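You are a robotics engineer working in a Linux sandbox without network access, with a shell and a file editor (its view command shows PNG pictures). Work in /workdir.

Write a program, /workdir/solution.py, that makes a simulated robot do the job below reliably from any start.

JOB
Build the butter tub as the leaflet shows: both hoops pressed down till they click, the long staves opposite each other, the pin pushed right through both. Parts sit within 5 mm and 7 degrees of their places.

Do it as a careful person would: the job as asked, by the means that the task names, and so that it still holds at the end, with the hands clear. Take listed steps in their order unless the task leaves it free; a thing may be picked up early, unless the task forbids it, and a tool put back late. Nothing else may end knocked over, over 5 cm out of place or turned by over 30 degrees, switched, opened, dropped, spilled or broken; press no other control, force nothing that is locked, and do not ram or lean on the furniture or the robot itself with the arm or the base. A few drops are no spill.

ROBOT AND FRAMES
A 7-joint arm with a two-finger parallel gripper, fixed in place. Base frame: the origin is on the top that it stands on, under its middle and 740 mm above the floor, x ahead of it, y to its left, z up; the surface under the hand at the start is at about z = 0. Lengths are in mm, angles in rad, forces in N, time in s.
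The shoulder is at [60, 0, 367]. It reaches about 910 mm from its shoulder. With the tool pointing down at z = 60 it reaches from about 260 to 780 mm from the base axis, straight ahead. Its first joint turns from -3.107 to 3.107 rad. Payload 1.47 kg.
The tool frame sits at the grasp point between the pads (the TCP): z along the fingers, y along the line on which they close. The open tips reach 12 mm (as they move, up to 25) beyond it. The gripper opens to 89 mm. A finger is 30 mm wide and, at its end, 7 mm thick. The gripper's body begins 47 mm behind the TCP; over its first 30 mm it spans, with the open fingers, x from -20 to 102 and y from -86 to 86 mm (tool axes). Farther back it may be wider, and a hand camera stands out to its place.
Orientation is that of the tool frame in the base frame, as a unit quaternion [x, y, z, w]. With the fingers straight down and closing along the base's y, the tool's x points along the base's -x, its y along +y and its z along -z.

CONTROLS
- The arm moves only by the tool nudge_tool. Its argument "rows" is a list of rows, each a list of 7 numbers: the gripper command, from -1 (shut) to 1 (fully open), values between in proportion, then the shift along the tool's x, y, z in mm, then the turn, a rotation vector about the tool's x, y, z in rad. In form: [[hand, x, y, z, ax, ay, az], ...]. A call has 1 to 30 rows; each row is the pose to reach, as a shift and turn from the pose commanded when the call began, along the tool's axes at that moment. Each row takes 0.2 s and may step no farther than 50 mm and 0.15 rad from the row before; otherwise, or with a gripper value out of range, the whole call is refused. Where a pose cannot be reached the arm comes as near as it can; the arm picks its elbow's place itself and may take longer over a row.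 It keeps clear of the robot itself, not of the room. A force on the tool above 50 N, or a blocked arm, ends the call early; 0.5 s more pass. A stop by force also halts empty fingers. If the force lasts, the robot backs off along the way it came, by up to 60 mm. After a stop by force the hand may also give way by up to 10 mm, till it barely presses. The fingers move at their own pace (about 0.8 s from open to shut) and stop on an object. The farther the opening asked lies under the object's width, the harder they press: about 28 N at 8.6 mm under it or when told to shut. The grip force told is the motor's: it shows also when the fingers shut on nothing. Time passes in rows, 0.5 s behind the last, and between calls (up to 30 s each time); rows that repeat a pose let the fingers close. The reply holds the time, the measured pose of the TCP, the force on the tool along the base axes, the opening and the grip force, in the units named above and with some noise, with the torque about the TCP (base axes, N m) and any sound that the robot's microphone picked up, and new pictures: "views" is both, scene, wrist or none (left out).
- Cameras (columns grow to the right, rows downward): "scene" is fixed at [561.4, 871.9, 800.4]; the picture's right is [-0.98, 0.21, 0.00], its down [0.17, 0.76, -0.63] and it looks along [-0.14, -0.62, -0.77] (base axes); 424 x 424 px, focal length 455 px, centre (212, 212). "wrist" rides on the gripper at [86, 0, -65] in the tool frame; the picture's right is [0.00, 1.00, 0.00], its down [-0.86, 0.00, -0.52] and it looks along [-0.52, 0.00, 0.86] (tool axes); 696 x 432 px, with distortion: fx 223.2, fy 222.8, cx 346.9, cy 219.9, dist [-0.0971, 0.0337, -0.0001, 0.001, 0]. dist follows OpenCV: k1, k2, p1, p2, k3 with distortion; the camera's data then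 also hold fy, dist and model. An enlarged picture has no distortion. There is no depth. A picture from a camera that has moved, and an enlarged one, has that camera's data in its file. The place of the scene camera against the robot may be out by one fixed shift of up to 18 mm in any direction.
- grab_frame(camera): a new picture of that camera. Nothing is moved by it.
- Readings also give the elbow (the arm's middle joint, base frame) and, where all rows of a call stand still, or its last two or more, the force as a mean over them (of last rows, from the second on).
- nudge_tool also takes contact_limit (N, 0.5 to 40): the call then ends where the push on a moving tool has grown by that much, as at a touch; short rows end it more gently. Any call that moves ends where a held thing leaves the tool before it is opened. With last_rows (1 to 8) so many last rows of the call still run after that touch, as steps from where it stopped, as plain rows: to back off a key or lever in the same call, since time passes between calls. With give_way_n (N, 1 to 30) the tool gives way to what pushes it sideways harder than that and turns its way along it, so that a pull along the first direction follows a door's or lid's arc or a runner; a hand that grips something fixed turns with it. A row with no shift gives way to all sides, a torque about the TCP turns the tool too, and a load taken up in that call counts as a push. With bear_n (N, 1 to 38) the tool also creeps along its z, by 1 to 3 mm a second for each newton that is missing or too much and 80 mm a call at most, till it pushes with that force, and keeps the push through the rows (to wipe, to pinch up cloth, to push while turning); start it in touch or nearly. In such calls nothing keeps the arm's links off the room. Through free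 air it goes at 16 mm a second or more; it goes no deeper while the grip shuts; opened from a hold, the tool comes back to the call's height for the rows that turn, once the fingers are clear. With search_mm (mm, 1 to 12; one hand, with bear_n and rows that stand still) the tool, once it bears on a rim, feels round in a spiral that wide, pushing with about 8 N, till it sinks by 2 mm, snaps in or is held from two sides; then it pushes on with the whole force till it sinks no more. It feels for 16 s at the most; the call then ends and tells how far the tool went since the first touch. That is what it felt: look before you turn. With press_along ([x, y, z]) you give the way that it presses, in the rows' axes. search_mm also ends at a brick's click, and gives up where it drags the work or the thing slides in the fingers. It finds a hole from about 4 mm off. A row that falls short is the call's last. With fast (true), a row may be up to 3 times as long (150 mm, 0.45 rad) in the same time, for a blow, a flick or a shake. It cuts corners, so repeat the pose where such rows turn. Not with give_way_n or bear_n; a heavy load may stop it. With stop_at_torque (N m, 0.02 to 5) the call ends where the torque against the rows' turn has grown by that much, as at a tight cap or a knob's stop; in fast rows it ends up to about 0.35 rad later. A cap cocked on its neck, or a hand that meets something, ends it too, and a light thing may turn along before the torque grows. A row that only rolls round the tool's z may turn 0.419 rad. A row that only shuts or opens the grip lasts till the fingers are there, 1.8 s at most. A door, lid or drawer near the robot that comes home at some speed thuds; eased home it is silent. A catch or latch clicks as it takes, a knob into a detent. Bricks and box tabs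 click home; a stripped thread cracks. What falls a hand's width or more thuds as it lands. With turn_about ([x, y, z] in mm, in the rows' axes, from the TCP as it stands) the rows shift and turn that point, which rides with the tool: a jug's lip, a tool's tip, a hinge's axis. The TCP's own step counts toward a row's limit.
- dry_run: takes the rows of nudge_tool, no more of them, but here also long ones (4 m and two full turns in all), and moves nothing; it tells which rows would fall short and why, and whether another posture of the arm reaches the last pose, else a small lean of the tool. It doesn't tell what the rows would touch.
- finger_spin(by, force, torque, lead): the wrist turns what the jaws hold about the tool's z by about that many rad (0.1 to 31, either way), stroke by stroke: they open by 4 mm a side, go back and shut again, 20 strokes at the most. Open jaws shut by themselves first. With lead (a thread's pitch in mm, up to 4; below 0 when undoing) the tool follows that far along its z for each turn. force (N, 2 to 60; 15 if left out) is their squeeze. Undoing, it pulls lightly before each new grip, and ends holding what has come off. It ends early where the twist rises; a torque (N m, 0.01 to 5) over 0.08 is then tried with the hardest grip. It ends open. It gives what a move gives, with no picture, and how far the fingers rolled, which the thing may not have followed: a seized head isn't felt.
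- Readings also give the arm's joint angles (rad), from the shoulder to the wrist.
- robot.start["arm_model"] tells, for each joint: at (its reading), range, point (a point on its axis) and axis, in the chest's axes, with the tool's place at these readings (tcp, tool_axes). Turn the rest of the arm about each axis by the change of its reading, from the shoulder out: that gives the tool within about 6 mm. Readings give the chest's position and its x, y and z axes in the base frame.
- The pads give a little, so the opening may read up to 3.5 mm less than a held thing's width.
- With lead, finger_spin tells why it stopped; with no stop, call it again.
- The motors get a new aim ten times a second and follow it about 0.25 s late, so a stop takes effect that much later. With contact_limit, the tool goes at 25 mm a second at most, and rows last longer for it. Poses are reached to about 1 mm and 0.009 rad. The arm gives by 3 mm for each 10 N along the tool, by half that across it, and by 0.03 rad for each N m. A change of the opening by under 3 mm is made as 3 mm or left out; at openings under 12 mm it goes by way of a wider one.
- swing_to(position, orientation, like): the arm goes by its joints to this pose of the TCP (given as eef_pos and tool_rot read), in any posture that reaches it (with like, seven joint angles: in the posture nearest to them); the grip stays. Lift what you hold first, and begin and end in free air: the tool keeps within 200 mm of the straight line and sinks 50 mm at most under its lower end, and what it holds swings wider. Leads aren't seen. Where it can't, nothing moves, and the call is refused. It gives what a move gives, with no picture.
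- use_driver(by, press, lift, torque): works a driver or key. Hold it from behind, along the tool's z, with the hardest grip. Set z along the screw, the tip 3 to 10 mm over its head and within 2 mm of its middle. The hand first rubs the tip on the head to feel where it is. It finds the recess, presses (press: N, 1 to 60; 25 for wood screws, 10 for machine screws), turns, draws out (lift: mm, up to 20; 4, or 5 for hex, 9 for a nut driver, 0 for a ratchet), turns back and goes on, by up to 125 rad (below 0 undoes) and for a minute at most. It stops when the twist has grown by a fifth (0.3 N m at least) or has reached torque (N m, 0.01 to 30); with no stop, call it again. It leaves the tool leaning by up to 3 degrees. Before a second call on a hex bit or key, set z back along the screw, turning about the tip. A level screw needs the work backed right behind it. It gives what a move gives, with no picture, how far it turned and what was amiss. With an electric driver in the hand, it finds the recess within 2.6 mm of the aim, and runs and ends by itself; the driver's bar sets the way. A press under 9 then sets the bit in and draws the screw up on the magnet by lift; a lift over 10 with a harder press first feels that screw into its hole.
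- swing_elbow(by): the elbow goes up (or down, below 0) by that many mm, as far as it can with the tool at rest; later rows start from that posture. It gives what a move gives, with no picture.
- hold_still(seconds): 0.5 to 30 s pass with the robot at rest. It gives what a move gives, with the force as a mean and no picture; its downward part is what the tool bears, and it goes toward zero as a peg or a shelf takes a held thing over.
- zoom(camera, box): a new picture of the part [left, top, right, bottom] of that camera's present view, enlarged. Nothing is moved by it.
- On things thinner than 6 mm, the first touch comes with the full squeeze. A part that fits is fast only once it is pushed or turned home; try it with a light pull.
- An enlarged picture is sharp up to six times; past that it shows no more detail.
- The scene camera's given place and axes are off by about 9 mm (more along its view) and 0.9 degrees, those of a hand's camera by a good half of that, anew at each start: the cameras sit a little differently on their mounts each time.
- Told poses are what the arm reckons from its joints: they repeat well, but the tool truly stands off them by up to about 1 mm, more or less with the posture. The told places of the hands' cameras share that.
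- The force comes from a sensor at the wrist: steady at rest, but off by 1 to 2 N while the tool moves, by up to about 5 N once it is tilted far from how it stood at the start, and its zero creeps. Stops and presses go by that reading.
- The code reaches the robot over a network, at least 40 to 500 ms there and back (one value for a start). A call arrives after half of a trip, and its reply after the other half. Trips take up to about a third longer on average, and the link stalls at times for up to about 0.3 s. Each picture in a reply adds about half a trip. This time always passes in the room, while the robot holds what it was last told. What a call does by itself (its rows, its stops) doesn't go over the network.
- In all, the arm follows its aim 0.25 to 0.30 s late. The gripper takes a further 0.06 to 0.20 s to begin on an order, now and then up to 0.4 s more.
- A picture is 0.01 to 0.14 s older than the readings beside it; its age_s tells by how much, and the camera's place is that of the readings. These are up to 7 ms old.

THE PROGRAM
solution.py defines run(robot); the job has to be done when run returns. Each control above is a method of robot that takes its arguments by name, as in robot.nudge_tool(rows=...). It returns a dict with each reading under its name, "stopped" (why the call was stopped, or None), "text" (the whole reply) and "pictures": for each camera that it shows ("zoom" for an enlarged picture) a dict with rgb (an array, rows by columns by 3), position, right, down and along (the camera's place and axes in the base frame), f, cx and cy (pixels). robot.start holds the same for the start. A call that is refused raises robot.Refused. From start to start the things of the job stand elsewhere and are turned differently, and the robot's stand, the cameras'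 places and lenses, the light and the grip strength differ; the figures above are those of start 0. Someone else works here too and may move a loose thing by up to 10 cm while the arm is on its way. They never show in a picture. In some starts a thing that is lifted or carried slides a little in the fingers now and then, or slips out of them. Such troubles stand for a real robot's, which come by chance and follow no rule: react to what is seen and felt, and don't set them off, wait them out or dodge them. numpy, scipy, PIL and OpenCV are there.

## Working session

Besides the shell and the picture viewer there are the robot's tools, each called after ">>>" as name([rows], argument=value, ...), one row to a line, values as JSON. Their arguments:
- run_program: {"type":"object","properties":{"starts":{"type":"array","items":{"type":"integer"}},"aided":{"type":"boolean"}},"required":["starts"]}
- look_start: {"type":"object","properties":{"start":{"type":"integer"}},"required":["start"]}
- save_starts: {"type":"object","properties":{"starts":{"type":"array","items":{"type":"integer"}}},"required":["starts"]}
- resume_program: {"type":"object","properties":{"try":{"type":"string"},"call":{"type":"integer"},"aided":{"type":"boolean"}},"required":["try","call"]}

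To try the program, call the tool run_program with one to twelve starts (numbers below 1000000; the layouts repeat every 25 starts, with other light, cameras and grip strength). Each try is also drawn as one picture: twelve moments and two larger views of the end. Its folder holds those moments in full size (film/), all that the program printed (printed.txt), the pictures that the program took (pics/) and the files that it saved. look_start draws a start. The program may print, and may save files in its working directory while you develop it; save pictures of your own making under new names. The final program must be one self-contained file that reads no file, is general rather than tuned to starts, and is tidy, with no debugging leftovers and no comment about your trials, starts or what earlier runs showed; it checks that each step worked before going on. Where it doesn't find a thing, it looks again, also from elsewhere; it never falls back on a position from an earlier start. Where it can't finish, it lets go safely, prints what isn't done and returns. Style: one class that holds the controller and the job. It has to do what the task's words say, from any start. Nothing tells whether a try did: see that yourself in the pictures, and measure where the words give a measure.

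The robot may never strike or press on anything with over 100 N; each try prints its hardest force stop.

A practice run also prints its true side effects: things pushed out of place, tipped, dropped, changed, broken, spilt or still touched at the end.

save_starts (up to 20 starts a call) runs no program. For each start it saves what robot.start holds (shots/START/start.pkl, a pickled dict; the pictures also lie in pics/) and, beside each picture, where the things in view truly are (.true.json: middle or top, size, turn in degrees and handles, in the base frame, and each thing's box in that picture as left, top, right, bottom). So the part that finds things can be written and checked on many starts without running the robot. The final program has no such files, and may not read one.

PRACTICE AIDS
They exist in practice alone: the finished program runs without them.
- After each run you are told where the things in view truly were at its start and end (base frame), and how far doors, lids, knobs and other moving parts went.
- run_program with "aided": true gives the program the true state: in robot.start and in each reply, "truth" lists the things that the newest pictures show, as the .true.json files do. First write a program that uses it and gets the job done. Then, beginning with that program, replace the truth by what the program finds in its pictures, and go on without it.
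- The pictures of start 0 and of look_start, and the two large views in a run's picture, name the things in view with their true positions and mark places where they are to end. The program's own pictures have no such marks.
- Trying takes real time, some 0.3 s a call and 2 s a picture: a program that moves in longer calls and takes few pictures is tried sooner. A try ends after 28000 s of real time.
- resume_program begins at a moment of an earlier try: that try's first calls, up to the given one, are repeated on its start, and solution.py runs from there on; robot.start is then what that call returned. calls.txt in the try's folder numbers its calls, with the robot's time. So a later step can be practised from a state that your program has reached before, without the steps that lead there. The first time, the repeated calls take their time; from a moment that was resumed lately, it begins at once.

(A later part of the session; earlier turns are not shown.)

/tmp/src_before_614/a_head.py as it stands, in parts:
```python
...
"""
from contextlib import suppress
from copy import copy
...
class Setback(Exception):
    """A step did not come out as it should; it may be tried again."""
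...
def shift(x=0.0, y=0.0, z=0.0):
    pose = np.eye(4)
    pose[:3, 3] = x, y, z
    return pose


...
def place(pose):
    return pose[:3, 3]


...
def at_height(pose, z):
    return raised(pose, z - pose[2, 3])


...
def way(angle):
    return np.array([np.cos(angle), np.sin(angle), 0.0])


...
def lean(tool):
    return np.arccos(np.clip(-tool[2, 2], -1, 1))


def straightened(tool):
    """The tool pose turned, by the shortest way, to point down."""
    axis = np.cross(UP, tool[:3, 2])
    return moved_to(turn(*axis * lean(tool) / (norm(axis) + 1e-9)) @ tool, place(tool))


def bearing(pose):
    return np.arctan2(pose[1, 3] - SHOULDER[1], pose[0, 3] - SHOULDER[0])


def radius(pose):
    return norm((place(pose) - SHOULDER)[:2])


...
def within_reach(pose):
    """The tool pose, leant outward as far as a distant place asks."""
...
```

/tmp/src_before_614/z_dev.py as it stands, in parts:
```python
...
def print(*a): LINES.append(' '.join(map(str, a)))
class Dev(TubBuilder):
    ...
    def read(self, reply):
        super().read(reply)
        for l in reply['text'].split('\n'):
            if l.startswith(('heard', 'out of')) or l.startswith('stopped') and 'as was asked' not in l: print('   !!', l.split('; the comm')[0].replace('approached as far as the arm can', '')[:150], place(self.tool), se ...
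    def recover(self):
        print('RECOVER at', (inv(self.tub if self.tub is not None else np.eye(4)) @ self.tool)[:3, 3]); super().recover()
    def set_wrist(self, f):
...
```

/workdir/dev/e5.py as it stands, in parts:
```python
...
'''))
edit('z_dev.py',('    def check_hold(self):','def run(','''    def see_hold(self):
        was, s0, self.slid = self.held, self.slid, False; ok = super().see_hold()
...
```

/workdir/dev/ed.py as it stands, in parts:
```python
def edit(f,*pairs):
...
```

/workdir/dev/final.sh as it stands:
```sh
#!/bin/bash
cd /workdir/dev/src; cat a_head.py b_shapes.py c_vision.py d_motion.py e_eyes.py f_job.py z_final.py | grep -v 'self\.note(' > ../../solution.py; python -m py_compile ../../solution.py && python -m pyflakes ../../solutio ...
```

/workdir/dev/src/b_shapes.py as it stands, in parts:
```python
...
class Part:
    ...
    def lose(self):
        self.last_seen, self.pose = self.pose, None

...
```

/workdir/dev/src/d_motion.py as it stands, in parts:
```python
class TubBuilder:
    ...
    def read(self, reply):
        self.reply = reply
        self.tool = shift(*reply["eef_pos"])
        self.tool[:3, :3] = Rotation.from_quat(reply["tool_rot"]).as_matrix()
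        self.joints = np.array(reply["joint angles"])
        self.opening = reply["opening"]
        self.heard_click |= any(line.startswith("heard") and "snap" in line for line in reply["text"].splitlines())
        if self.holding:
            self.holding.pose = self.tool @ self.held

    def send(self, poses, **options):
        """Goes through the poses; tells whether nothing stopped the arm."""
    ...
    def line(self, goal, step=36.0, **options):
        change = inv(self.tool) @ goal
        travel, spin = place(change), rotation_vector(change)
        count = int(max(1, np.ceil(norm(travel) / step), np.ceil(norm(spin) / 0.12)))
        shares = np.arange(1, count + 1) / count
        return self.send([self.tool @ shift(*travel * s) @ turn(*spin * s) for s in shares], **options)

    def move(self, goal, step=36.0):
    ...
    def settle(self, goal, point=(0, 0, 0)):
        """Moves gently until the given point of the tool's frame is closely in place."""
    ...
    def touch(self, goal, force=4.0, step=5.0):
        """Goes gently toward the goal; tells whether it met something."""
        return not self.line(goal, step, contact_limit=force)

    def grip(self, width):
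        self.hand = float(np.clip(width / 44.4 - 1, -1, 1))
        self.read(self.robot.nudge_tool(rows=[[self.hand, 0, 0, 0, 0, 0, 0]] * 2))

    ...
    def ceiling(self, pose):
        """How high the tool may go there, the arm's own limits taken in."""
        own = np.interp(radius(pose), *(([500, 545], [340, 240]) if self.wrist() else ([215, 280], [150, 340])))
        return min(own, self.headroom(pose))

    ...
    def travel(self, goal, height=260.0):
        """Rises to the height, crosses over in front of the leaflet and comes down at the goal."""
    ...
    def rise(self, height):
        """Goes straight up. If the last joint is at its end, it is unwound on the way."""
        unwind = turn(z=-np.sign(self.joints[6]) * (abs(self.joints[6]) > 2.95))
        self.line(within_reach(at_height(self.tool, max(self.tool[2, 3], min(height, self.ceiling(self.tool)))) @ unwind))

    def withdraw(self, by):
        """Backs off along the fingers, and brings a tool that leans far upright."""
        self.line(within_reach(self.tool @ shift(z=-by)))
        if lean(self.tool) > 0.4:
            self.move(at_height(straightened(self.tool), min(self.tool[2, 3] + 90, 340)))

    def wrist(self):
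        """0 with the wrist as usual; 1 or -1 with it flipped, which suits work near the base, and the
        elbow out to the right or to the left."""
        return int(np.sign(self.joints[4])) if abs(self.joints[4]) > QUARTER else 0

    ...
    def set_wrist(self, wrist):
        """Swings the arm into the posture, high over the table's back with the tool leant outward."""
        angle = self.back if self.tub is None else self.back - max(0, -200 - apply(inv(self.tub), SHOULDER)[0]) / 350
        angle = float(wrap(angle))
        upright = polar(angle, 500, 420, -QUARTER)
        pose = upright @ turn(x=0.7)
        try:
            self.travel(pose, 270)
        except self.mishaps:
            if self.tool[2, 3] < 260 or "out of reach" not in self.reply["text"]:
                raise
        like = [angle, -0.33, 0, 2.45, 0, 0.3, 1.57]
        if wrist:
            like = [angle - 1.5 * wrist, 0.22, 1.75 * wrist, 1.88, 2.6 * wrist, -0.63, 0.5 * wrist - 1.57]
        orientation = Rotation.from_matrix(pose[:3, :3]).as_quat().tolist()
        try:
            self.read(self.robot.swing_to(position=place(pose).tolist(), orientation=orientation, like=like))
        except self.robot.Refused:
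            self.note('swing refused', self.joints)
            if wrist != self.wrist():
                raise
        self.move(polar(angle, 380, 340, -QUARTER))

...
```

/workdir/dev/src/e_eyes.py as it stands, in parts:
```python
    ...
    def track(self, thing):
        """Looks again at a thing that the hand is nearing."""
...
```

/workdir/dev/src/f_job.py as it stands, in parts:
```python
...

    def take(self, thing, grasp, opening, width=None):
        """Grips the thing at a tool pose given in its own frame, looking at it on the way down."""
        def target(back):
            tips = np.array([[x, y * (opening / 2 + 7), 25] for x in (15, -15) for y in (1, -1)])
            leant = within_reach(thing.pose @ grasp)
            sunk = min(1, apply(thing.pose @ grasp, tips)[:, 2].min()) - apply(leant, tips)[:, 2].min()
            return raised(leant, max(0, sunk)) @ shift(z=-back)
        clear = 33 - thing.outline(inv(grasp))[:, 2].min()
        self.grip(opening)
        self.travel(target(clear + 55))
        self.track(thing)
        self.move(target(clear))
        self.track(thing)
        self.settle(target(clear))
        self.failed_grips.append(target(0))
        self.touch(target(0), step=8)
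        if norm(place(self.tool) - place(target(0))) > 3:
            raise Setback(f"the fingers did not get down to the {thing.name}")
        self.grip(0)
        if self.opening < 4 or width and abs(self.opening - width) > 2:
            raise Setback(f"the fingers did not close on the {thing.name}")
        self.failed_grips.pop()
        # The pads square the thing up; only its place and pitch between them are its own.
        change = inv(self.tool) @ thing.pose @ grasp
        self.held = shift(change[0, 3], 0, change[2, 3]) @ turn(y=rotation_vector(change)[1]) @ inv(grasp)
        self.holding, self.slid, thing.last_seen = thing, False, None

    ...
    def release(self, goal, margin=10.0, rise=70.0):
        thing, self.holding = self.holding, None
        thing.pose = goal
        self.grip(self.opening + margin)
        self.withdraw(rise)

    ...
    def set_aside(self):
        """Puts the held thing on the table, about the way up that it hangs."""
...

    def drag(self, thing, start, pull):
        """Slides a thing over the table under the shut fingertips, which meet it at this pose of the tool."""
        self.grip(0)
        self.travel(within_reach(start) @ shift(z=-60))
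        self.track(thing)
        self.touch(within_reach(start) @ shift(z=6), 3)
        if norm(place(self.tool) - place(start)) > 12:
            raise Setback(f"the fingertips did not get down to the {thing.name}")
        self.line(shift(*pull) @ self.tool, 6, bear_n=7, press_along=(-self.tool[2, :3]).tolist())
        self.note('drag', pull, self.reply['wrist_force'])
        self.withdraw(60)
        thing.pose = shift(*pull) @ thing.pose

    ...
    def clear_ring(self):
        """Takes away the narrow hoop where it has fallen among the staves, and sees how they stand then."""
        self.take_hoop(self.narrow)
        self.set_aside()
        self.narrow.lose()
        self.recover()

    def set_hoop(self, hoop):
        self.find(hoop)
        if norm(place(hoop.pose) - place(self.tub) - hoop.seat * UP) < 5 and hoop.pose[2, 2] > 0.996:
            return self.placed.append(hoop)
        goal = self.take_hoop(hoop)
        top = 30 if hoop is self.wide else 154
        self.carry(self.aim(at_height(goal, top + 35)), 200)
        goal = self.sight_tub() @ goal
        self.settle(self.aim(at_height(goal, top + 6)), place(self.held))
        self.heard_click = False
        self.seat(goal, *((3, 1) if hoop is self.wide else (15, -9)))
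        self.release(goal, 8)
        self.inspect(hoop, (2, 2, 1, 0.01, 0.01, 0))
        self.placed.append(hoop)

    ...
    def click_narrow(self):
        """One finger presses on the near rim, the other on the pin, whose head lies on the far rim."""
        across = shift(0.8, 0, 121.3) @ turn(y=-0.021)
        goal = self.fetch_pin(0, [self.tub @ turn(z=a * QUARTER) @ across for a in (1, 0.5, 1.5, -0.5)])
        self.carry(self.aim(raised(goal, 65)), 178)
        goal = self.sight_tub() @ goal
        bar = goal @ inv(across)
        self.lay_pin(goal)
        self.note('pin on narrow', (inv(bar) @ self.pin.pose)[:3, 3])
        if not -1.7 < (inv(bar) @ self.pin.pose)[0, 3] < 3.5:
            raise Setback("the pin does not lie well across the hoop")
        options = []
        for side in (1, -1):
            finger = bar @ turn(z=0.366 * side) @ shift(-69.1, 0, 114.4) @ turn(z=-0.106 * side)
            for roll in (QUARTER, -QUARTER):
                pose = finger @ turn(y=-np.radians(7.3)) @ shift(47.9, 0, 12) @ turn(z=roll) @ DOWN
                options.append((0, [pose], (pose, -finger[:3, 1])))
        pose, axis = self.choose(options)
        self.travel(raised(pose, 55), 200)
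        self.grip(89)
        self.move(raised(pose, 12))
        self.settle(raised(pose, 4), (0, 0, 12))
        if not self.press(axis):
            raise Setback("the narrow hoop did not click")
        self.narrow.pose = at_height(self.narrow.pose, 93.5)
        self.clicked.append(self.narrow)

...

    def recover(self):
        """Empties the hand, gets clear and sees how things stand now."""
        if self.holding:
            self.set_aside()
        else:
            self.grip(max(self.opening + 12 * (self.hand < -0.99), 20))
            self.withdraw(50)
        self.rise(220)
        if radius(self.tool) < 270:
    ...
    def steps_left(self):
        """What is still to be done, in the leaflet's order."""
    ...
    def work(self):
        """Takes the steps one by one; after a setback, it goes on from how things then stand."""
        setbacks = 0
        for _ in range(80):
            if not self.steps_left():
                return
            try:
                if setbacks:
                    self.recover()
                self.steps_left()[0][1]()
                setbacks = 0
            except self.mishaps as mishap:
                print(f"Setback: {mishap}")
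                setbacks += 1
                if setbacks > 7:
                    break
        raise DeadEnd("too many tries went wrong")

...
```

>>> run_program(starts=[635,636,637,638,639,640], aided=true)

```text
start 635: the program ran to its end; ended at 1237 s after 661 calls; force stops 0; side effects: none; picture: runs/079_start635/film.png
truly, at the start (base frame, mm): long stave middle [305.0, 324.0, 77.0], turned -90.0 degrees; short stave middle [216.0, 324.0, 58.0], turned -90.0 degrees; short stave middle [215.0, 254.0, 58.0], turned -90.0 degrees; short stave middle [215.0, 184.0, 58.0], turned -90.0 degrees; long stave middle [304.0, 114.0, 77.0], turned -90.0 degrees; short stave middle [215.0, 114.0, 58.0], turned -90.0 degrees; short stave middle [305.0, 254.0, 58.0], turned -90.0 degrees; short stave middle [305.0, 184.0, 58.0], turned -90.0 degrees; tub lid middle [284.0, 490.0, 17.0], turned 68.0 degrees; locking pin middle [462.0, -257.0, 22.0], turned -53.0 degrees; wide hoop middle [182.0, -260.0, 14.0], turned -85.0 degrees; narrow hoop middle [191.0, -462.0, 10.0], turned -95.0 degrees; stave stand middle [260.0, 219.0, 11.0], turned -90.0 degrees; tub leaflet middle [548.0, 74.0, 133.0], turned -93.0 degrees; tub bottom middle [270.0, -70.0, 15.0], turned -90.0 degrees
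truly, at the end (base frame, mm): long stave middle [225.0, -75.0, 57.0], turned 121.0 degrees; short stave middle [270.0, -309.0, 50.0], turned -56.0 degrees; short stave middle [215.0, 254.0, 58.0], turned -90.0 degrees; short stave middle [311.0, -112.0, 66.0], turned 47.0 degrees; long stave middle [51.0, -350.0, 69.0], turned 88.0 degrees; short stave middle [215.0, 114.0, 58.0], turned -90.0 degrees; short stave middle [305.0, 254.0, 58.0], turned -90.0 degrees; short stave middle [238.0, -76.0, 43.0], turned 121.0 degrees; tub lid middle [284.0, 490.0, 17.0], turned 68.0 degrees; locking pin middle [463.0, -257.0, 22.0], turned -53.0 degrees; wide hoop middle [269.0, -71.0, 26.0], turned -53.0 degrees; narrow hoop middle [191.0, -462.0, 10.0], turned -95.0 degrees; tub bottom middle [269.0, -71.0, 15.0], turned -89.0 degrees; pin rest middle [460.0, -255.0, 12.0], turned -53.0 degrees; stave stand middle [260.0, 219.0, 11.0], turned -90.0 degrees
['FAILED set the staves']

start 636: the program ran to its end; ended at 6373 s after 3803 calls; force stops 0; side effects: none; picture: runs/079_start636/film.png
truly, at the start (base frame, mm): long stave middle [611.0, -314.0, 77.0], turned 178.0 degrees; short stave middle [614.0, -224.0, 58.0], turned 178.0 degrees; short stave middle [544.0, -222.0, 58.0], turned 178.0 degrees; short stave middle [474.0, -220.0, 58.0], turned 178.0 degrees; long stave middle [401.0, -308.0, 77.0], turned 178.0 degrees; short stave middle [404.0, -218.0, 58.0], turned 178.0 degrees; short stave middle [541.0, -312.0, 58.0], turned 178.0 degrees; short stave middle [471.0, -310.0, 58.0], turned 178.0 degrees; tub lid middle [691.0, -57.0, 17.0], turned 99.0 degrees; locking pin middle [35.0, -372.0, 22.0], turned -177.0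 degrees; wide hoop middle [40.0, -239.0, 14.0], turned 155.0 degrees; narrow hoop middle [-177.0, -233.0, 10.0], turned 166.0 degrees; stave stand middle [507.0, -266.0, 11.0], turned 178.0 degrees; tub bottom middle [230.0, -270.0, 15.0], turned -180.0 degrees
truly, at the end (base frame, mm): long stave middle [-170.0, -410.0, 69.0], turned -120.0 degrees; short stave middle [-251.0, -90.0, 7.0], turned 16.0 degrees; short stave middle [410.0, -70.0, 50.0], turned -12.0 degrees; short stave middle [188.0, -229.0, 66.0], turned -135.0 degrees; long stave middle [171.0, -270.0, 85.0], turned -90.0 degrees; short stave middle [529.0, -11.0, 50.0], turned -1.0 degrees; short stave middle [229.0, -330.0, 66.0], turned 0.0 degrees; short stave middle [188.0, -312.0, 66.0], turned -45.0 degrees; tub lid middle [691.0, -57.0, 17.0], turned 99.0 degrees; locking pin middle [36.0, -372.0, 22.0], turned -177.0 degrees; wide hoop middle [229.0, -271.0, 26.0], turned -175.0 degrees; narrow hoop middle [-177.0, -233.0, 10.0], turned 166.0 degrees; juniper billet middle [-150.0, -590.0, 28.0], turned 178.0 degrees; pin rest middle [39.0, -372.0, 12.0], turned -177.0 degrees
['FAILED set the staves']

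start 637: the program ran to its end; ended at 1466 s after 924 calls; force stops 0; side effects: none; picture: runs/079_start637/film.png
truly, at the start (base frame, mm): long stave middle [485.0, 234.0, 77.0], turned -119.0 degrees; short stave middle [407.0, 278.0, 58.0], turned -119.0 degrees; short stave middle [373.0, 217.0, 58.0], turned -119.0 degrees; short stave middle [339.0, 155.0, 58.0], turned -119.0 degrees; long stave middle [383.0, 51.0, 77.0], turned -119.0 degrees; short stave middle [305.0, 94.0, 58.0], turned -119.0 degrees; short stave middle [451.0, 173.0, 58.0], turned -119.0 degrees; short stave middle [417.0, 112.0, 58.0], turned -119.0 degrees; tub lid middle [674.0, 119.0, 17.0], turned 154.0 degrees; locking pin middle [201.0, -348.0, 22.0], turned -130.0 degrees; wide hoop middle [129.0, -233.0, 14.0], turned -138.0 degrees; narrow hoop middle [-57.0, -316.0, 10.0], turned -140.0 degrees; stave stand middle [395.0, 164.0, 11.0], turned -119.0 degrees; tub bottom middle [283.0, -99.0, 15.0], turned -135.0 degrees
truly, at the end (base frame, mm): long stave middle [91.0, -423.0, 12.0], turned 92.0 degrees; short stave middle [344.0, -100.0, 66.0], turned 89.0 degrees; short stave middle [241.0, -56.0, 66.0], turned -135.0 degrees; short stave middle [283.0, -40.0, 66.0], turned 180.0 degrees; long stave middle [243.0, -141.0, 85.0], turned -45.0 degrees; short stave middle [326.0, -140.0, 66.0], turned 44.0 degrees; short stave middle [284.0, -158.0, 66.0], turned 0.0 degrees; short stave middle [224.0, -98.0, 66.0], turned -90.0 degrees; tub lid middle [674.0, 119.0, 17.0], turned 154.0 degrees; locking pin middle [36.0, -420.0, 6.0], turned -179.0 degrees; wide hoop middle [284.0, -99.0, 26.0], turned -109.0 degrees; narrow hoop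 middle [-57.0, -316.0, 10.0], turned -140.0 degrees; juniper billet middle [241.0, -594.0, 28.0], turned -137.0 degrees
['FAILED set the staves']

start 638: the program ran to its end; ended at 1637 s after 805 calls; force stops 0; side effects: none; picture: runs/079_start638/film.png
truly, at the start (base frame, mm): long stave middle [318.0, 497.0, 77.0], turned -78.0 degrees; short stave middle [230.0, 479.0, 58.0], turned -78.0 degrees; short stave middle [244.0, 410.0, 58.0], turned -78.0 degrees; short stave middle [259.0, 341.0, 58.0], turned -78.0 degrees; long stave middle [361.0, 291.0, 77.0], turned -78.0 degrees; short stave middle [273.0, 273.0, 58.0], turned -78.0 degrees; short stave middle [333.0, 428.0, 58.0], turned -78.0 degrees; short stave middle [347.0, 359.0, 58.0], turned -78.0 degrees; tub lid middle [150.0, 625.0, 17.0], turned 9.0 degrees; locking pin middle [357.0, -90.0, 22.0], turned -99.0 degrees; wide hoop middle [206.0, -46.0, 14.0], turned -99.0 degrees; tub leaflet middle [564.0, 236.0, 133.0], turned -90.0 degrees; tub bottom middle [270.0, 130.0, 15.0], turned -90.0 degrees; pin rest middle [357.0, -87.0, 12.0], turned -99.0 degrees; stave stand middle [295.0, 385.0, 11.0], turned -78.0 degrees; juniper billet middle [590.0, -250.0, 28.0], turned -92.0 degrees
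truly, at the end (base frame, mm): long stave middle [330.0, -290.0, 69.0], turned -47.0 degrees; short stave middle [230.0, 479.0, 58.0], turned -78.0 degrees; short stave middle [244.0, 410.0, 58.0], turned -78.0 degrees; short stave middle [329.0, 130.0, 66.0], turned 90.0 degrees; long stave middle [271.0, 71.0, 85.0], turned 0.0 degrees; short stave middle [269.0, 134.0, 37.0], turned 57.0 degrees; short stave middle [333.0, 428.0, 58.0], turned -78.0 degrees; short stave middle [347.0, 359.0, 58.0], turned -78.0 degrees; tub lid middle [150.0, 625.0, 17.0], turned 9.0 degrees; locking pin middle [357.0, -90.0, 22.0], turned -99.0 degrees; wide hoop middle [270.0, 130.0, 26.0], turned 20.0 degrees; narrow hoop middle [157.0, -268.0, 10.0], turned -59.0 degrees; tub bottom middle [270.0, 130.0, 15.0], turned -90.0 degrees; stave stand middle [295.0, 385.0, 11.0], turned -78.0 degrees; tub leaflet middle [564.0, 236.0, 133.0], turned -90.0 degrees; pin rest middle [358.0, -87.0, 12.0], turned -99.0 degrees
['FAILED set the staves']

start 639: the program ran to its end; ended at 955 s after 617 calls; force stops 0; side effects: none; picture: runs/079_start639/film.png
truly, at the start (base frame, mm): long stave middle [692.0, 90.0, 77.0], turned -139.0 degrees; short stave middle [633.0, 157.0, 58.0], turned -139.0 degrees; short stave middle [580.0, 111.0, 58.0], turned -139.0 degrees; short stave middle [527.0, 66.0, 58.0], turned -139.0 degrees; long stave middle [533.0, -48.0, 77.0], turned -139.0 degrees; short stave middle [474.0, 20.0, 58.0], turned -139.0 degrees; short stave middle [639.0, 44.0, 58.0], turned -139.0 degrees; short stave middle [586.0, -2.0, 58.0], turned -139.0 degrees; tub lid middle [688.0, 350.0, 17.0], turned -101.0 degrees; locking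 pin middle [316.0, -234.0, 22.0], turned -140.0 degrees; wide hoop middle [167.0, -180.0, 14.0], turned -117.0 degrees; narrow hoop middle [8.0, -299.0, 10.0], turned -149.0 degrees; tub leaflet middle [597.0, -208.0, 133.0], turned -134.0 degrees; tub bottom middle [318.0, -64.0, 15.0], turned -135.0 degrees; stave stand middle [583.0, 55.0, 11.0], turned -139.0 degrees; pin rest middle [319.0, -232.0, 12.0], turned -140.0 degrees
truly, at the end (base frame, mm): long stave middle [360.0, -23.0, 85.0], turned 134.0 degrees; short stave middle [360.0, -106.0, 66.0], turned 45.0 degrees; short stave middle [377.0, -65.0, 66.0], turned 90.0 degrees; short stave middle [276.0, -23.0, 66.0], turned -135.0 degrees; long stave middle [276.0, -105.0, 85.0], turned -45.0 degrees; short stave middle [260.0, -64.0, 66.0], turned -90.0 degrees; short stave middle [319.0, -123.0, 66.0], turned -1.0 degrees; short stave middle [318.0, -4.0, 66.0], turned 180.0 degrees; tub lid middle [688.0, 350.0, 17.0], turned -101.0 degrees; locking pin middle [317.0, -234.0, 22.0], turned -140.0 degrees; wide hoop middle [318.0, -64.0, 26.0], turned -88.0 degrees; narrow hoop middle [8.0, -299.0, 10.0], turned -149.0 degrees; tub bottom middle [318.0, -64.0, 15.0], turned -135.0 degrees; pin rest middle [319.0, -232.0, 12.0], turned -140.0 degrees; stave stand middle [583.0, 55.0, 11.0], turned -139.0 degrees; tub leaflet middle [597.0, -208.0, 133.0], turned -134.0 degrees
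['DONE 954.6']

start 640: the program ran to its end; ended at 2166 s after 1260 calls; force stops 0; side effects: none; picture: runs/079_start640/film.png
truly, at the start (base frame, mm): long stave middle [430.0, 599.0, 77.0], turned -111.0 degrees; short stave middle [346.0, 632.0, 58.0], turned -111.0 degrees; short stave middle [321.0, 567.0, 58.0], turned -111.0 degrees; short stave middle [295.0, 501.0, 58.0], turned -111.0 degrees; long stave middle [354.0, 404.0, 77.0], turned -111.0 degrees; short stave middle [270.0, 436.0, 58.0], turned -111.0 degrees; short stave middle [405.0, 534.0, 58.0], turned -111.0 degrees; short stave middle [379.0, 469.0, 58.0], turned -111.0 degrees; tub lid middle [255.0, 776.0, 17.0], turned -177.0 degrees; locking pin middle [381.0, -30.0, 22.0], turned -81.0 degrees; wide hoop middle [223.0, 36.0, 14.0], turned -94.0 degrees; narrow hoop middle [261.0, -150.0, 10.0], turned -91.0 degrees; stave stand middle [350.0, 518.0, 11.0], turned -111.0 degrees; tub bottom middle [270.0, 230.0, 15.0], turned -90.0 degrees
truly, at the end (base frame, mm): long stave middle [270.0, 290.0, 85.0], turned 180.0 degrees; short stave middle [228.0, 272.0, 66.0], turned -135.0 degrees; short stave middle [228.0, 187.0, 66.0], turned -45.0 degrees; short stave middle [210.0, 230.0, 66.0], turned -90.0 degrees; long stave middle [270.0, 170.0, 85.0], turned 0.0 degrees; short stave middle [311.0, 271.0, 66.0], turned 135.0 degrees; short stave middle [311.0, 189.0, 66.0], turned 45.0 degrees; short stave middle [329.0, 230.0, 66.0], turned 90.0 degrees; tub lid middle [255.0, 776.0, 17.0], turned -177.0 degrees; locking pin middle [381.0, -30.0, 22.0], turned -81.0 degrees; wide hoop middle [269.0, 230.0, 26.0], turned -64.0 degrees; narrow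 hoop middle [261.0, -150.0, 10.0], turned -91.0 degrees; tub bottom middle [269.0, 230.0, 15.0], turned -90.0 degrees; stave stand middle [350.0, 518.0, 11.0], turned -111.0 degrees; tub leaflet middle [582.0, 279.0, 133.0], turned -89.0 degrees; pin rest middle [381.0, -26.0, 12.0], turned -81.0 degrees
['DONE 2166.0']
```

```bash
cd /workdir; for s in 635 636 637 638 640; do echo "== $s"; sed -n '/INJECT/,$p' runs/079_start$s/log.txt | grep -E 'INJECT|choose [0-9]{3,}|Setback|rescue|unseat|drag|fallen|Giving|stopped' | sed 's/  */ /g; s/ \[[0-9]* t[0-9]*\]//; s/Setback: the/S:/; s/ err .* tilt/ tilt/; s/\(fallen [a-z]*\) stave d \(\[[^]]*\]\) \[[^]]*\]/\1 \2/; s/ upright//' | cut -c1-75 | head -36 | tr '\n' '|'; echo; done
```

```text
== 635
INJECT inner 4|Setback: slipped out| fallen short [-29.4 -3.6 31.1] 0.82 tilt 16/16| choose 240.82 0| rescue [36.9 21.2] [13.4 0. 95.5] 64.42 1.0| unseat [-1. 60.4]| fallen short [239.8 -0.9 0. ] 0.77 tilt 0/0| choose 160.21 0| rescue [36.9 21.2] [13.4 0. 95.5] 64.42 1.0| !! stopped in row 2: the held thing left the tool [299.3 -20.7 119.8] [-0.|S: fingers did not close on the short stave| fallen long [-30. 14.2 50. ] 0.6 tilt 83/83| fallen short [-248.5 210.6 21.1] 0.49 tilt 90/0 BAD| choose 182.41 -1| rescue [33.6 49.9] [18. 0. 69.2] 64.42 1.0| unseat [61.2 -1.1]| fallen long [ 280. -218.6 0. ] 0.8 tilt 0/0| choose 106.38 -1| rescue [33.6 49.9] [18. 0. 69.2] 64.42 1.0|S: arm did not get where it should|S: arm did not get where it should|S: arm did not get where it should|S: arm did not get where it should|S: arm did not get where it should|S: arm did not get where it should|S: arm did not get where it should|S: arm did not get where it should|Giving up: too many tries went wrong|
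== 636
INJECT inner 7|Setback: slipped out| fallen short [-43.4 -31.2 36. ] 0.65 tilt 90/90| choose 366.04 0| rescue [1.2 0. ] [-15.2 -0. 25. ] 64.42 0.0| unseat [-60. 0.4]| fallen long [401.8 140.4 0. ] 0.78 tilt 0/0| choose 296.04 0| rescue [1.2 0. ] [-15.2 -0. 25. ] 64.42 0.0| unseat [-42.7 43.7]| fallen short [-180. -199.3 0. ] 0.84 tilt 0/0| choose 226.04 0| rescue [1.2 0. ] [-15.2 -0. 25. ] 64.42 0.0| unseat [ -0.4 -59.6]| fallen short [-299. -258.3 0. ] 0.86 tilt 0/0| choose 346.04 0| rescue [1.2 0. ] [-15.2 -0. 25. ] 64.42 0.0| fallen short [ 495.1 -228.1 5.8] 0.81 tilt 89/90| choose 364.15 0| rescue [68.1 21.2] [-15.1 -0. 95.5] 64.42 1.0| !! stopped in row 6: the arm was blocked (hand on something outside) [-216|S: arm did not get where it should| fallen short [43.1 42.3 15.9] 0.62 tilt 0/0| choose 364.35 0| rescue [68.1 21.2] [-15.1 -0. 95.5] 64.42 1.0| !! stopped in row 6: the arm was blocked (hand on something outside) [-218|S: arm did not get where it should| choose 362.45 0| rescue [68.1 21.2] [-15.1 -0. 95.5] 64.42 1.0| !! stopped in row 6: the arm was blocked (hand on something outside) [-216|S: arm did not get where it should| choose 362.3 0| rescue [68.1 21.2] [-15.1 -0. 95.5] 64.42 1.0| !! stopped in row 6: the arm was blocked (hand on something outside) [-218|S: arm did not get where it should| fallen long [396.4 146.2 8.5] 0.77 tilt 90/90|
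== 637
INJECT inner 6|Setback: slipped out| fallen short [37.1 14.9 44.2] 0.62 tilt 89/90| choose 351.62 -1| rescue [27.2 17.2] [16.9 0. 48.5] 64.42 0.0| unseat [59.9 -0.5]| fallen long [419. 80.5 0. ] 0.74 tilt 0/0| choose 369.87 -1| rescue [27.2 17.2] [16.9 0. 48.5] 64.42 0.0| unseat [ 2.1 -61.4]| fallen short [ 440.5 -260.5 0. ] 0.84 tilt 0/0| fallen short [32.6 20.2 39.7] 0.58 tilt 91/90| choose 161.1 -1| rescue [41.4 49.9] [18. 0. 69.2] 64.42 1.0| unseat [-60.7 0.2]| fallen long [-279.9 59.6 0. ] 0.82 tilt 0/0| rescue [41.4 49.9] [18. 0. 69.2] 64.42 1.0| fallen short [239.8 -0.8 0. ] 0.77 tilt 0/0| !! stopped in row 18: the held thing left the tool [ 226.5 -173.2 309.3] [|S: long stave slipped out|Setback: it found no way there; nothing moved| fallen long [110.9 71.8 20. ] 0.81 tilt 90/90| choose 242.03 -1| rescue [11.6 0. ] [ 9.9 -5.5 113. ] 59.24 0.0|S: long stave does not lie in the hand as it should|S: arm did not get where it should|S: arm did not get where it should|S: arm did not get where it should|S: arm did not get where it should|S: arm did not get where it should|S: arm did not get where it should|S: arm did not get where it should|Giving up: too many tries went wrong|
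== 638
INJECT inner 3|Setback: slipped out| fallen short [22.7 39.6 38.3] 0.61 tilt 92/90| choose 162.49 1| rescue [41.9 49.9] [18. 0. 69.2] 64.42 1.0| unseat [-59.1 -0. ]| fallen long [420.1 59.1 0. ] 0.78 tilt 0/0| rescue [41.9 49.9] [18. 0. 69.2] 64.42 1.0|S: arm did not get where it should| fallen short [23.6 40.8 37.7] 0.64 tilt 90/90| rescue [39.8 49.9] [18. 0. 69.2] 64.42 1.0|S: arm did not get where it should| rescue [39.8 49.9] [18. 0. 69.2] 64.42 1.0|S: arm did not get where it should| rescue [39.8 49.9] [18. 0. 69.2] 64.42 1.0|S: arm did not get where it should| fallen short [23.7 40.8 38. ] 0.66 tilt 90/90| rescue [39.9 49.9] [18. 0. 69.2] 64.42 1.0|S: arm did not get where it should| rescue [39.9 49.9] [18. 0. 69.2] 64.42 1.0|S: arm did not get where it should| rescue [39.9 49.9] [18. 0. 69.2] 64.42 1.0|S: arm did not get where it should| rescue [39.9 49.9] [18. 0. 69.2] 64.42 1.0|S: arm did not get where it should|Giving up: too many tries went wrong|
== 640
INJECT inner 7|Setback: slipped out| fallen short [-24.2 -42.3 38. ] 0.7 tilt 90/90| choose 380.84 0| rescue [17. 17.2] [16.9 0. 18.5] 64.42 0.0| unseat [-59.3 -0.3]| fallen long [460.6 120.3 0. ] 0.81 tilt 0/0| choose 310.84 0| rescue [17. 17.2] [16.9 0. 18.5] 64.42 0.0| unseat [ -0.8 -61.1]| fallen short [-140.3 -239.7 0. ] 0.83 tilt 0/0| choose 240.84 0| rescue [17. 17.2] [16.9 0. 18.5] 64.42 0.0| unseat [ 43.7 -43.5]| fallen short [-240.8 -119.2 0. ] 0.81 tilt 0/0| choose 199.59 0| rescue [17. 17.2] [16.9 0. 18.5] 64.42 0.0| fallen short [ 489.7 -210.3 7.7] 0.79 tilt 90/90| rescue [17.4 72.8] [16.9 0. 81.5] 64.42 1.0| fallen short [ 480.3 -162.3 0. ] 0.87 tilt 0/0|S: stave caught on the way down| fallen short [-1.1 60.7 16. ] 0.72 tilt 11/11| choose 335.9 0| rescue [18.1 68.8] [ 8.3 18. 95.5] 46.17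 0.0| unseat [-60.5 -2.5]| fallen long [-118.5 -240. 0. ] 0.82 tilt 0/0| rescue [25. 21.2] [13.4 0. 75.5] 64.42 1.0| fallen short [-359.7 -237.9 0. ] 0.83 tilt 0/0| rescue [25.4 21.2] [13.4 0. 95.5] 64.42 1.0| fallen short [-379.7 -58. 0. ] 0.76 tilt 0/0| fallen short [-0.3 59.2 15.3] 0.77 tilt 0/0| rescue [21.4 21.2] [13.4 0. 75.5] 64.42 1.0| fallen short [-120.3 -258.7 0. ] 0.86 tilt 0/0|
```

```bash
cd /workdir; for s in 635 637 638; do echo "== $s"; grep -B7 -A7 -m1 'arm did not get where' runs/079_start$s/log.txt | cut -c1-210; done; echo; grep -B4 -A3 -m1 'hand on something' runs/079_start636/log.txt | cut -c1-210;  grep -c RECOVER runs/079_start636/log.txt; grep -h ' spot ' runs/079_start636/log.txt | head -8
```

```text
== 635
  [160 t1183] choose 10.48 -1
  [161 t1196] still long stave d [0.  1.  0.4] [ 0. -0.  0.] 0.7 err [ 0.   0.5 -0.1] tilt 83/83
  [161 t1196] spot [ 400. -260.] 13.61 472.16
  [161 t1196] choose 106.38 -1
  [161 t1196] rescue [33.6 49.9] [18.   0.  69.2] 64.42 upright 1.0
   !! out of reach, : row 2 (row 2: the arm would meet the robot's body; short by 5.0 mm and 0.0 rad) [ 166.4 -101.1  207.7] [ 0.6  0.1 -2.5  2.9 -2.5 -0.9  0.2] 64.5
   !! out of reach, : row 1 (row 1: the arm would meet the robot's body; short by 6.0 mm and 0.0 rad) [ 166.4 -101.2  207.8] [ 0.6  0.1 -2.5  2.9 -2.5 -0.9  0.2] 64.5
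Setback: the arm did not get where it should
RECOVER at [  31.7 -103.5  207.8]
   !! out of reach, : row 2 (row 2: the arm would meet the robot's body; short by 19.0 mm and 0.0 rad) [ 150.6 -109.1  233.8] [ 0.7  0.2 -2.6  2.8 -2.6 -1.   0.2] 64.5
   !! out of reach, : row 1 (row 1: the arm would meet the robot's body; short by 18.0 mm and 0.122 rad) [ 150.6 -109.1  233.8] [ 0.7  0.2 -2.6  2.8 -2.6 -1.   0.2] 64.5
   !! out of reach, : row 1 (row 1: the arm would meet the robot's body; short by 7.0 mm and 0.035 rad) [ 150.7 -109.2  234.9] [ 0.7  0.2 -2.6  2.8 -2.6 -1.1  0.2] 64.5
Setback: the arm did not get where it should
RECOVER at [  39.7 -119.2  234.9]
   !! out of reach, : row 1 (row 1: the arm would meet the robot's body; short by 25.0 mm and 0.0 rad) [ 150.7 -109.2  234.9] [ 0.7  0.2 -2.6  2.8 -2.6 -1.1  0.2] 64.5
== 637
  [214 t1414] hold long stave d [ 33.9 -19.6  16.4] [ -5.9 -11.9  16.1] 0.44 0.11 0.44 err [  4.2 -22.5  11.9] tilt 105/90 BAD
EVENT slide long stave [-16.4   1.7 -12.8] 13.0
  [214 t1414] spot [420.  80.] 5.64 452.89
   !! heard: thud [ 160.5 -292.3  211.6] [ 1.7 -0.1 -3.   2.3 -3.1 -0.7  0.8] 15.4
   !! out of reach, : row 5 (row 5: joint 3, 5 at its end (1 is at the shoulder); short by 11.0 mm and 0.07 rad) [ 107.6 -355.9  210.9] [ 1.6 -0.3 -3.1  2.1 -3.1 -0.8  1.1] 15.4
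   !! out of reach, : row 8 (row 8: joint 3, 5 at its end (1 is at the shoulder); short by 9.0 mm and 0.052 rad) [  67.7 -392.1  210.4] [ 1.5 -0.4 -3.1  1.9 -3.1 -0.8  1.2] 15.4
   !! out of reach, : row 5 (row 5: joint 3, 5 at its end (1 is at the shoulder); short by 9.0 mm and 0.052 rad) [  44.7 -413.5  210.7] [ 1.4 -0.4 -3.1  1.8 -3.  -0.9  1.3] 15.4
Setback: the arm did not get where it should
RECOVER at [390.6  54.2 210.7]
   !! out of reach, : row 1 (row 1: joint 3, 5 at its end (1 is at the shoulder); short by 10.0 mm and 0.052 rad) [  45.8 -413.   233.1] [ 1.4 -0.4 -3.1  1.8 -3.1 -0.9  1.3] 15.4
   !! out of reach, : row 2 (row 2: joint 3, 5 at its end (1 is at the shoulder); short by 7.0 mm and 0.052 rad) [  45.9 -412.1  239.9] [ 1.4 -0.4 -3.1  1.8 -3.1 -1.   1.3] 15.4
Setback: the arm did not get where it should
RECOVER at [388.7  54.1 239.9]
   !! out of reach, : row 1 (row 1: joint 3, 5 at its end (1 is at the shoulder); short by 10.0 mm and 0.052 rad) [  45.9 -411.3  261.5] [ 1.4 -0.4 -3.1  1.8 -3.1 -1.   1.3] 15.4
   !! out of reach, : row 2 (row 2: joint 3, 5 at its end (1 is at the shoulder); short by 8.0 mm and 0.052 rad) [  45.9 -411.3  269.3] [ 1.4 -0.3 -3.1  1.8 -3.1 -1.   1.3] 14.7
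== 638
  [37 t262] still wide hoop d [0.1 0.4 0. ] [ 0.  0. -0.] 0.77 err [ 0.4 -0.5  0. ] tilt 0/0
  [37 t262] choose 10.31 1
  [38 t272] track wide hoop d [-0.1  0.2  0. ] [ 0.  0. -0.] 0.74 err [ 0.2 -0.4  0. ] tilt 0/0
  [39 t274] track wide hoop d [-0.3 -0.1  0. ] [ 0.  0. -0.] 0.7 err [-0.1 -0.5  0. ] tilt 0/0
  [40 t289] hold wide hoop d [-0.1 -0.  -0.6] [-0.1 -0.4 -0. ] 0.81 0.81 0.82 err [-0.9  0.7  0.1] tilt 1/1
   !! out of reach, : row 3 (row 3: the arm would meet the robot's body; short by 12.0 mm and 0.0 rad) [339.8 130.  147.6] [ 2.1  2.  -1.7  2.7  1.7  2.   1. ] 5.5
   !! out of reach, : row 1 (row 1: the arm would meet the robot's body; short by 7.0 mm and 0.0 rad) [340.5 129.7 146.7] [ 2.1  2.  -1.7  2.7  1.7  2.   1. ] 5.5
Setback: the arm did not get where it should
RECOVER at [ -0.   70.5 146.7]
  [41 t303] hold wide hoop d [0.1 0.  0. ] [-0.  -0.1 -0. ] 0.8 0.8 0.81 err [-1.2  0.7  0. ] tilt 0/1
  [41 t303] spot [360. 160.] 5.82 435.49
  [42 t315] hold wide hoop d [ 0.   0.  -0.2] [ 0.  -0.1 -0. ] 0.73 0.73 0.73 err [-0.5 -0.1  1.2] tilt 0/0
  [42 t326] choose 0.97 0
  wrist 0 [-0.  -0.3  0.   2.3  0.   1.1  1.6]
  [45 t351] review long stave d [-0.2 -0.2  0.2] [-0.   0.1  0.1] 0.74 err [0.3 0.3 0.2] tilt 0/0

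  [170 t1059] still short stave d [-0.  -0.  -0.2] [-0.1  0.   0. ] 0.73 err [-0.3 -0.3  0.1] tilt 89/90
  [170 t1059] spot [ 480. -180.] 39.57 323.31
  [170 t1059] choose 364.15 0
  [170 t1059] rescue [68.1 21.2] [-15.1  -0.   95.5] 64.42 upright 1.0
   !! stopped in row 6: the arm was blocked (hand on something outside) [-216.4 -211.6  111.9] [-2.3  0.7  0.2  2.  -0.8  1.6  2.9] 63.9
Setback: the arm did not get where it should
RECOVER at [446.  -58.9 111.9]
  [170 t1083] choose 0.9 0
31
  [123 t750] spot [400. 140.] 6.91 470.75
  [123 t750] spot [400. 140.] 6.91 470.75
  [127 t776] spot [400. 140.] 6.91 470.75
  [135 t829] spot [-200. -220.] 15.03 373.06
  [135 t829] spot [-180. -200.] 14.23 356.66
  [139 t852] spot [-180. -200.] 14.23 356.66
  [147 t896] spot [-300. -260.] 35.8 469.74
  [147 t896] spot [-300. -260.] 35.8 469.74
```

```bash
cd /workdir; sed -n '/INJECT/,$p' runs/079_start638/log.txt | grep -B3 -A1 -m2 'arm did not get where' | cut -c1-200; cd dev; python - <<'E'
from ed import edit
edit('a_head.py',('from contextlib import suppress','from contextlib import contextmanager, suppress'))
edit('d_motion.py',
('''            self.move(at_height(straightened(self.tool), min(self.tool[2, 3] + 90, 340)))
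''','''            self.line(within_reach(at_height(straightened(self.tool), min(self.tool[2, 3] + 90, 340))))

    def get_clear(self):
        """Brings the hand up, away from the robot's body and upright, by turns, each as far as the arm goes."""
        for _ in range(3):
            self.rise(220)
            if radius(self.tool) < 270 and self.tool[2, 3] > 140:
                self.line(shift(*way(bearing(self.tool)) * (290 - radius(self.tool))) @ self.tool)
            if lean(self.tool) > 0.4:
                self.line(within_reach(straightened(self.tool)))
            elif radius(self.tool) > 265 and self.tool[2, 3] > min(215, self.ceiling(self.tool) - 5):
                break
'''),
('''            if self.tool[2, 3] < 260 or''','''            if self.tool[2, 3] < 215 or'''))
edit('f_job.py',
('''    def take(self, thing, grasp, opening, width=None):''','''    @contextmanager
    def trying(self, grip):
        """Keeps this pose of the tool in mind as a failed grip, unless all goes well."""
        self.failed_grips.append(grip)
        yield
        self.failed_grips.pop()

    def take(self, thing, grasp, opening, width=None):'''),
('''        self.travel(target(clear + 55))
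''','''        # The pads square''','''        for go, back in ((self.travel, clear + 55), (self.move, clear)):
            with self.trying(target(0)):
                go(target(back))
            self.track(thing)
        with self.trying(target(0)):
            self.settle(target(clear))
            self.touch(target(0), step=8)
            if norm(place(self.tool) - place(target(0))) > 3:
                raise Setback(f"the fingers did not get down to the {thing.name}")
            self.grip(0)
            if self.opening < 4 or width and abs(self.opening - width) > 2:
                raise Setback(f"the fingers did not close on the {thing.name}")
'''),
('''    def drag(self, thing, start, pull):''','''    def let_go(self):
        """Lowers the held thing where it is, until it meets something, and leaves it there."""
        thing = self.holding
        self.touch(at_height(self.tool, 30), 2.5)
        self.release(thing.pose, 14)
        thing.lose()

    def drag(self, thing, start, pull):'''),
('''        self.travel(within_reach(start) @ shift(z=-60))
        self.track(thing)
        self.touch(within_reach(start) @ shift(z=6), 3)
        if norm(place(self.tool) - place(start)) > 12:
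            raise Setback(f"the fingertips did not get down to the {thing.name}")
''','''        with self.trying(start):
            self.travel(within_reach(start) @ shift(z=-60))
        self.track(thing)
        with self.trying(start):
            self.touch(within_reach(start) @ shift(z=6), 3)
            if norm(place(self.tool) - place(start)) > 12:
                raise Setback(f"the fingertips did not get down to the {thing.name}")
'''),
('''    def recover(self):''','''        self.grip(89)
        if self.wrist():''','''    def recover(self, setbacks):
        """Empties the hand, gets clear and sees how things stand now."""
        if self.holding and setbacks > 2:
            self.let_go()
        elif self.holding:
            self.set_aside()
        else:
            self.grip(max(self.opening + 12 * (self.hand < -0.99), 20))
            self.withdraw(50)
        self.get_clear()
'''),
('''        self.narrow.lose()
        self.recover()''','''        self.narrow.lose()
        self.recover(0)'''),
('''        setbacks = 0
        for _ in range(80):''','''        setbacks = 0
        for _ in range(55):'''),
('''                    self.recover()
                self.steps_left()''','''                    self.recover(setbacks)
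                self.steps_left()'''),
('''            if self.holding:
                self.touch(at_height(self.tool, 30))
                self.release(self.holding.pose)
''','''            if self.holding:
                self.let_go()
'''))
edit('z_dev.py',('def recover(self):','def recover(self, n):'),('super().recover()','super().recover(n)'))
E
grep -n "def recover" -A34 src/f_job.py
```

```text
   !! out of reach, : row 18 (row 18: the arm would meet the robot's body; short by 6.0 mm and 0.052 rad) [260.8 157.6 280.1] [-0.1 -0.8  0.8  2.6 -2.8 -0.7  0.5] 64.5
   !! out of reach, : row 1 (row 1: the arm would meet the robot's body; short by 8.0 mm and 0.07 rad) [260.8 157.9 280.3] [-0.1 -0.8  0.8  2.6 -2.8 -0.7  0.5] 64.5
   !! out of reach, : row 1 (row 1: the arm would meet the robot's body; short by 8.0 mm and 0.07 rad) [260.8 157.9 280.3] [-0.1 -0.8  0.8  2.6 -2.8 -0.7  0.5] 64.5
Setback: the arm did not get where it should
RECOVER at [-28.1  -9.2 280.3]
--
   !! out of reach, : row 19 (row 19: the arm would meet the robot's body; short by 10.0 mm and 0.087 rad) [257.5 157.9 279.3] [-0.1 -0.8  0.8  2.6 -2.9 -0.7  0.6] 64.8
   !! out of reach, : row 1 (row 1: the arm would meet the robot's body; short by 8.0 mm and 0.07 rad) [257.6 157.9 279.4] [-0.1 -0.8  0.8  2.6 -2.9 -0.7  0.6] 64.8
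   !! out of reach, : row 1 (row 1: the arm would meet the robot's body; short by 8.0 mm and 0.07 rad) [257.6 157.9 279.4] [-0.1 -0.8  0.8  2.6 -2.9 -0.7  0.6] 64.8
Setback: the arm did not get where it should
RECOVER at [-28.1 -12.4 279.4]
485:    def recover(self, setbacks):
486-        """Empties the hand, gets clear and sees how things stand now."""
487-        if self.holding and setbacks > 2:
488-            self.let_go()
489-        elif self.holding:
490-            self.set_aside()
491-        else:
492-            self.grip(max(self.opening + 12 * (self.hand < -0.99), 20))
493-            self.withdraw(50)
494-        self.get_clear()
495-        self.grip(89)
496-        if self.wrist():
497-            self.set_wrist(0)
498-        if not self.surveyed:
499-            return
500-        stocked = self.stocked_stand()
501-        if len(stocked.members) > 1 and not self.review(stocked):
502-            self.find_stand(stocked.pose)
503-        if self.seated() and self.narrow not in self.placed:
504-            self.review(assembly(self.bottom, *self.seated().values()))
505-        settled = [*self.seated().values(), *self.stocked_stand().members]
506-        for thing in sorted(self.parts, key=lambda part: -part.high[2]):
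507-            if thing.pose is None or thing in self.staves and thing not in settled and self.narrow not in self.placed:
508-                self.find(thing)
509-        for thing in [thing for thing in self.placed if thing not in self.clicked]:
510-            was = thing.pose
511-            self.placed.remove(thing)
512-            self.find(thing)
513-            if norm(place(thing.pose) - place(was)) < 5 and thing.pose[2, 2] > 0.996:
514-                self.placed.append(thing)
515-
516-    def steps_left(self):
517-        """What is still to be done, in the leaflet's order."""
518-        pin_in_way, hoop_in_way = (thing.pose is not None and norm((thing.outline() - place(self.tub))[:, :2], axis=1).min() < 100
519-                                   for thing in (self.pin, self.narrow))
```

```bash
cd /workdir/dev; python - <<'E'
from ed import edit
edit('f_job.py',
('''    def recover(self, setbacks):''','''        self.get_clear()
''','''    def empty_hand(self):
        for attempt in (self.set_aside, self.set_aside, self.let_go):
            if self.holding:
                with suppress(*self.mishaps):
                    attempt()

    def recover(self):
        """Empties the hand, gets clear and sees how things stand now."""
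        if self.holding:
            self.empty_hand()
        else:
            self.grip(max(self.opening + 12 * (self.hand < -0.99), 20))
            self.withdraw(50)
'''),
('self.recover(0)','self.recover()'),('self.recover(setbacks)','self.recover()'),
('''        if self.holding:
            with suppress(*self.mishaps):
                self.set_aside()
        with suppress(*self.mishaps):
            if self.holding:
                self.let_go()
            self.rise(300)
''','''        self.empty_hand()
        with suppress(*self.mishaps):
            self.rise(300)
'''),
('''            return self.placed.append(hoop)
''','''            self.placed.append(hoop)
            return
'''))
edit('z_dev.py',('def recover(self, n):','def recover(self):'),('super().recover(n)','super().recover()'))
E
./final.sh; awk 'length>125 {print FILENAME": "FNR": "$0}' src/[a-f]_*.py | grep -v 'self.note\|e_eyes0'; python - <<'E'
import ast,re
s=open('/workdir/solution.py').read(); t=ast.parse(s)
names=[n.name for n in ast.walk(t) if isinstance(n,(ast.FunctionDef,ast.ClassDef))]+[x.id for n in t.body if isinstance(n,ast.Assign) for x in n.targets if isinstance(x,ast.Name)]+[a.name for n in t.body if isinstance(n,(ast.Import,ast.ImportFrom)) for a in n.names]
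print('unused',[n for n in set(names) if len(re.findall(r'\b'+n+r'\b',s))<2])
for f in ast.walk(t):
    if isinstance(f,ast.FunctionDef):
        st={n.id for n in ast.walk(f) if isinstance(n,ast.Name) and isinstance(n.ctx,ast.Store)}|{a.arg for a in f.args.args}
        ld={n.id for n in ast.walk(f) if isinstance(n,ast.Name) and isinstance(n.ctx,ast.Load)}
        if st-ld-{'_','self'}: print(f.name,st-ld-{'_','self'})
attrs=set(re.findall(r'self\.(\w+)',s)); print([a for a in attrs if len(re.findall(r'\.'+a+r'\b',s))<2 and a not in names])
E
```

```text
1752 ../../solution.py
3
src/c_vision.py: 220:             poses = shortlist(poses, keep, lambda batch: colour(batch, count) * view.agreement(edges[:count], batch, 3).sum(1))
src/d_motion.py: 19:         self.parts = [self.frame, self.bottom, self.stand, self.wide, self.narrow, self.lid, self.pin, *self.staves, self.rest]
src/d_motion.py: 103:         path = np.c_[SHOULDER[0] + r * np.cos(self.back + a), r * np.sin(self.back + a), (1 - t) * start[2, 3] + t * goal[2, 3]]
src/d_motion.py: 104:         path[:, 2] = [np.clip(at[2, 3], min(height, self.ceiling(at)), self.headroom(at)) for at in (shift(*p) for p in path)]
src/e_eyes.py: 47:         for swing, z, roll in ((-0.7, 320, 0), (-0.2, 250, -1.9), (0, 190, -0.8), (0, 190, 0.8), (0.2, 250, 1.9), (0.7, 320, 0)):
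src/e_eyes.py: 116:         spots.sort(key=lambda spot: -min(gap(spot, view.pose) for view in self.overviews) if last is None else gap(spot, last))
src/e_eyes.py: 189:                 pose, _ = slide_fit(views, thing, at_height(level(pose), 0) @ shift(z=rest[2, 3]) @ moved_to(rest, np.zeros(3)), 1.5)
src/e_eyes.py: 269:                     if (abs(apply(inv(self.tub @ seat) @ stave.pose, ends) - ends) < (3, 4.5, 4)).all() and (self.tub @ seat)[:3, 0] @ stave.pose[:3, 0] > 0.9:
src/e_eyes.py: 275:         others = np.vstack([np.vstack([part.outline(), place(part.pose)]) for part in (self.plate, *self.known()) if part is not thing])
src/f_job.py: 255:         return stave.pose[2, 2] > 0.85 and self.crowding([stave.pose @ grasp for grasp in self.top_grasps(stave)], 27).min() < 20
src/f_job.py: 454:         ears = sorted((stave for stave in self.staves if stave.height == 138), key=lambda ear: (inv(self.tub) @ ear.pose)[0, 3])
src/f_job.py: 523:         pin_in_way, hoop_in_way = (thing.pose is not None and norm((thing.outline() - place(self.tub))[:, :2], axis=1).min() < 100
unused []
choose {'effort'}
['places']
python3.13: No module named pyflakes
```

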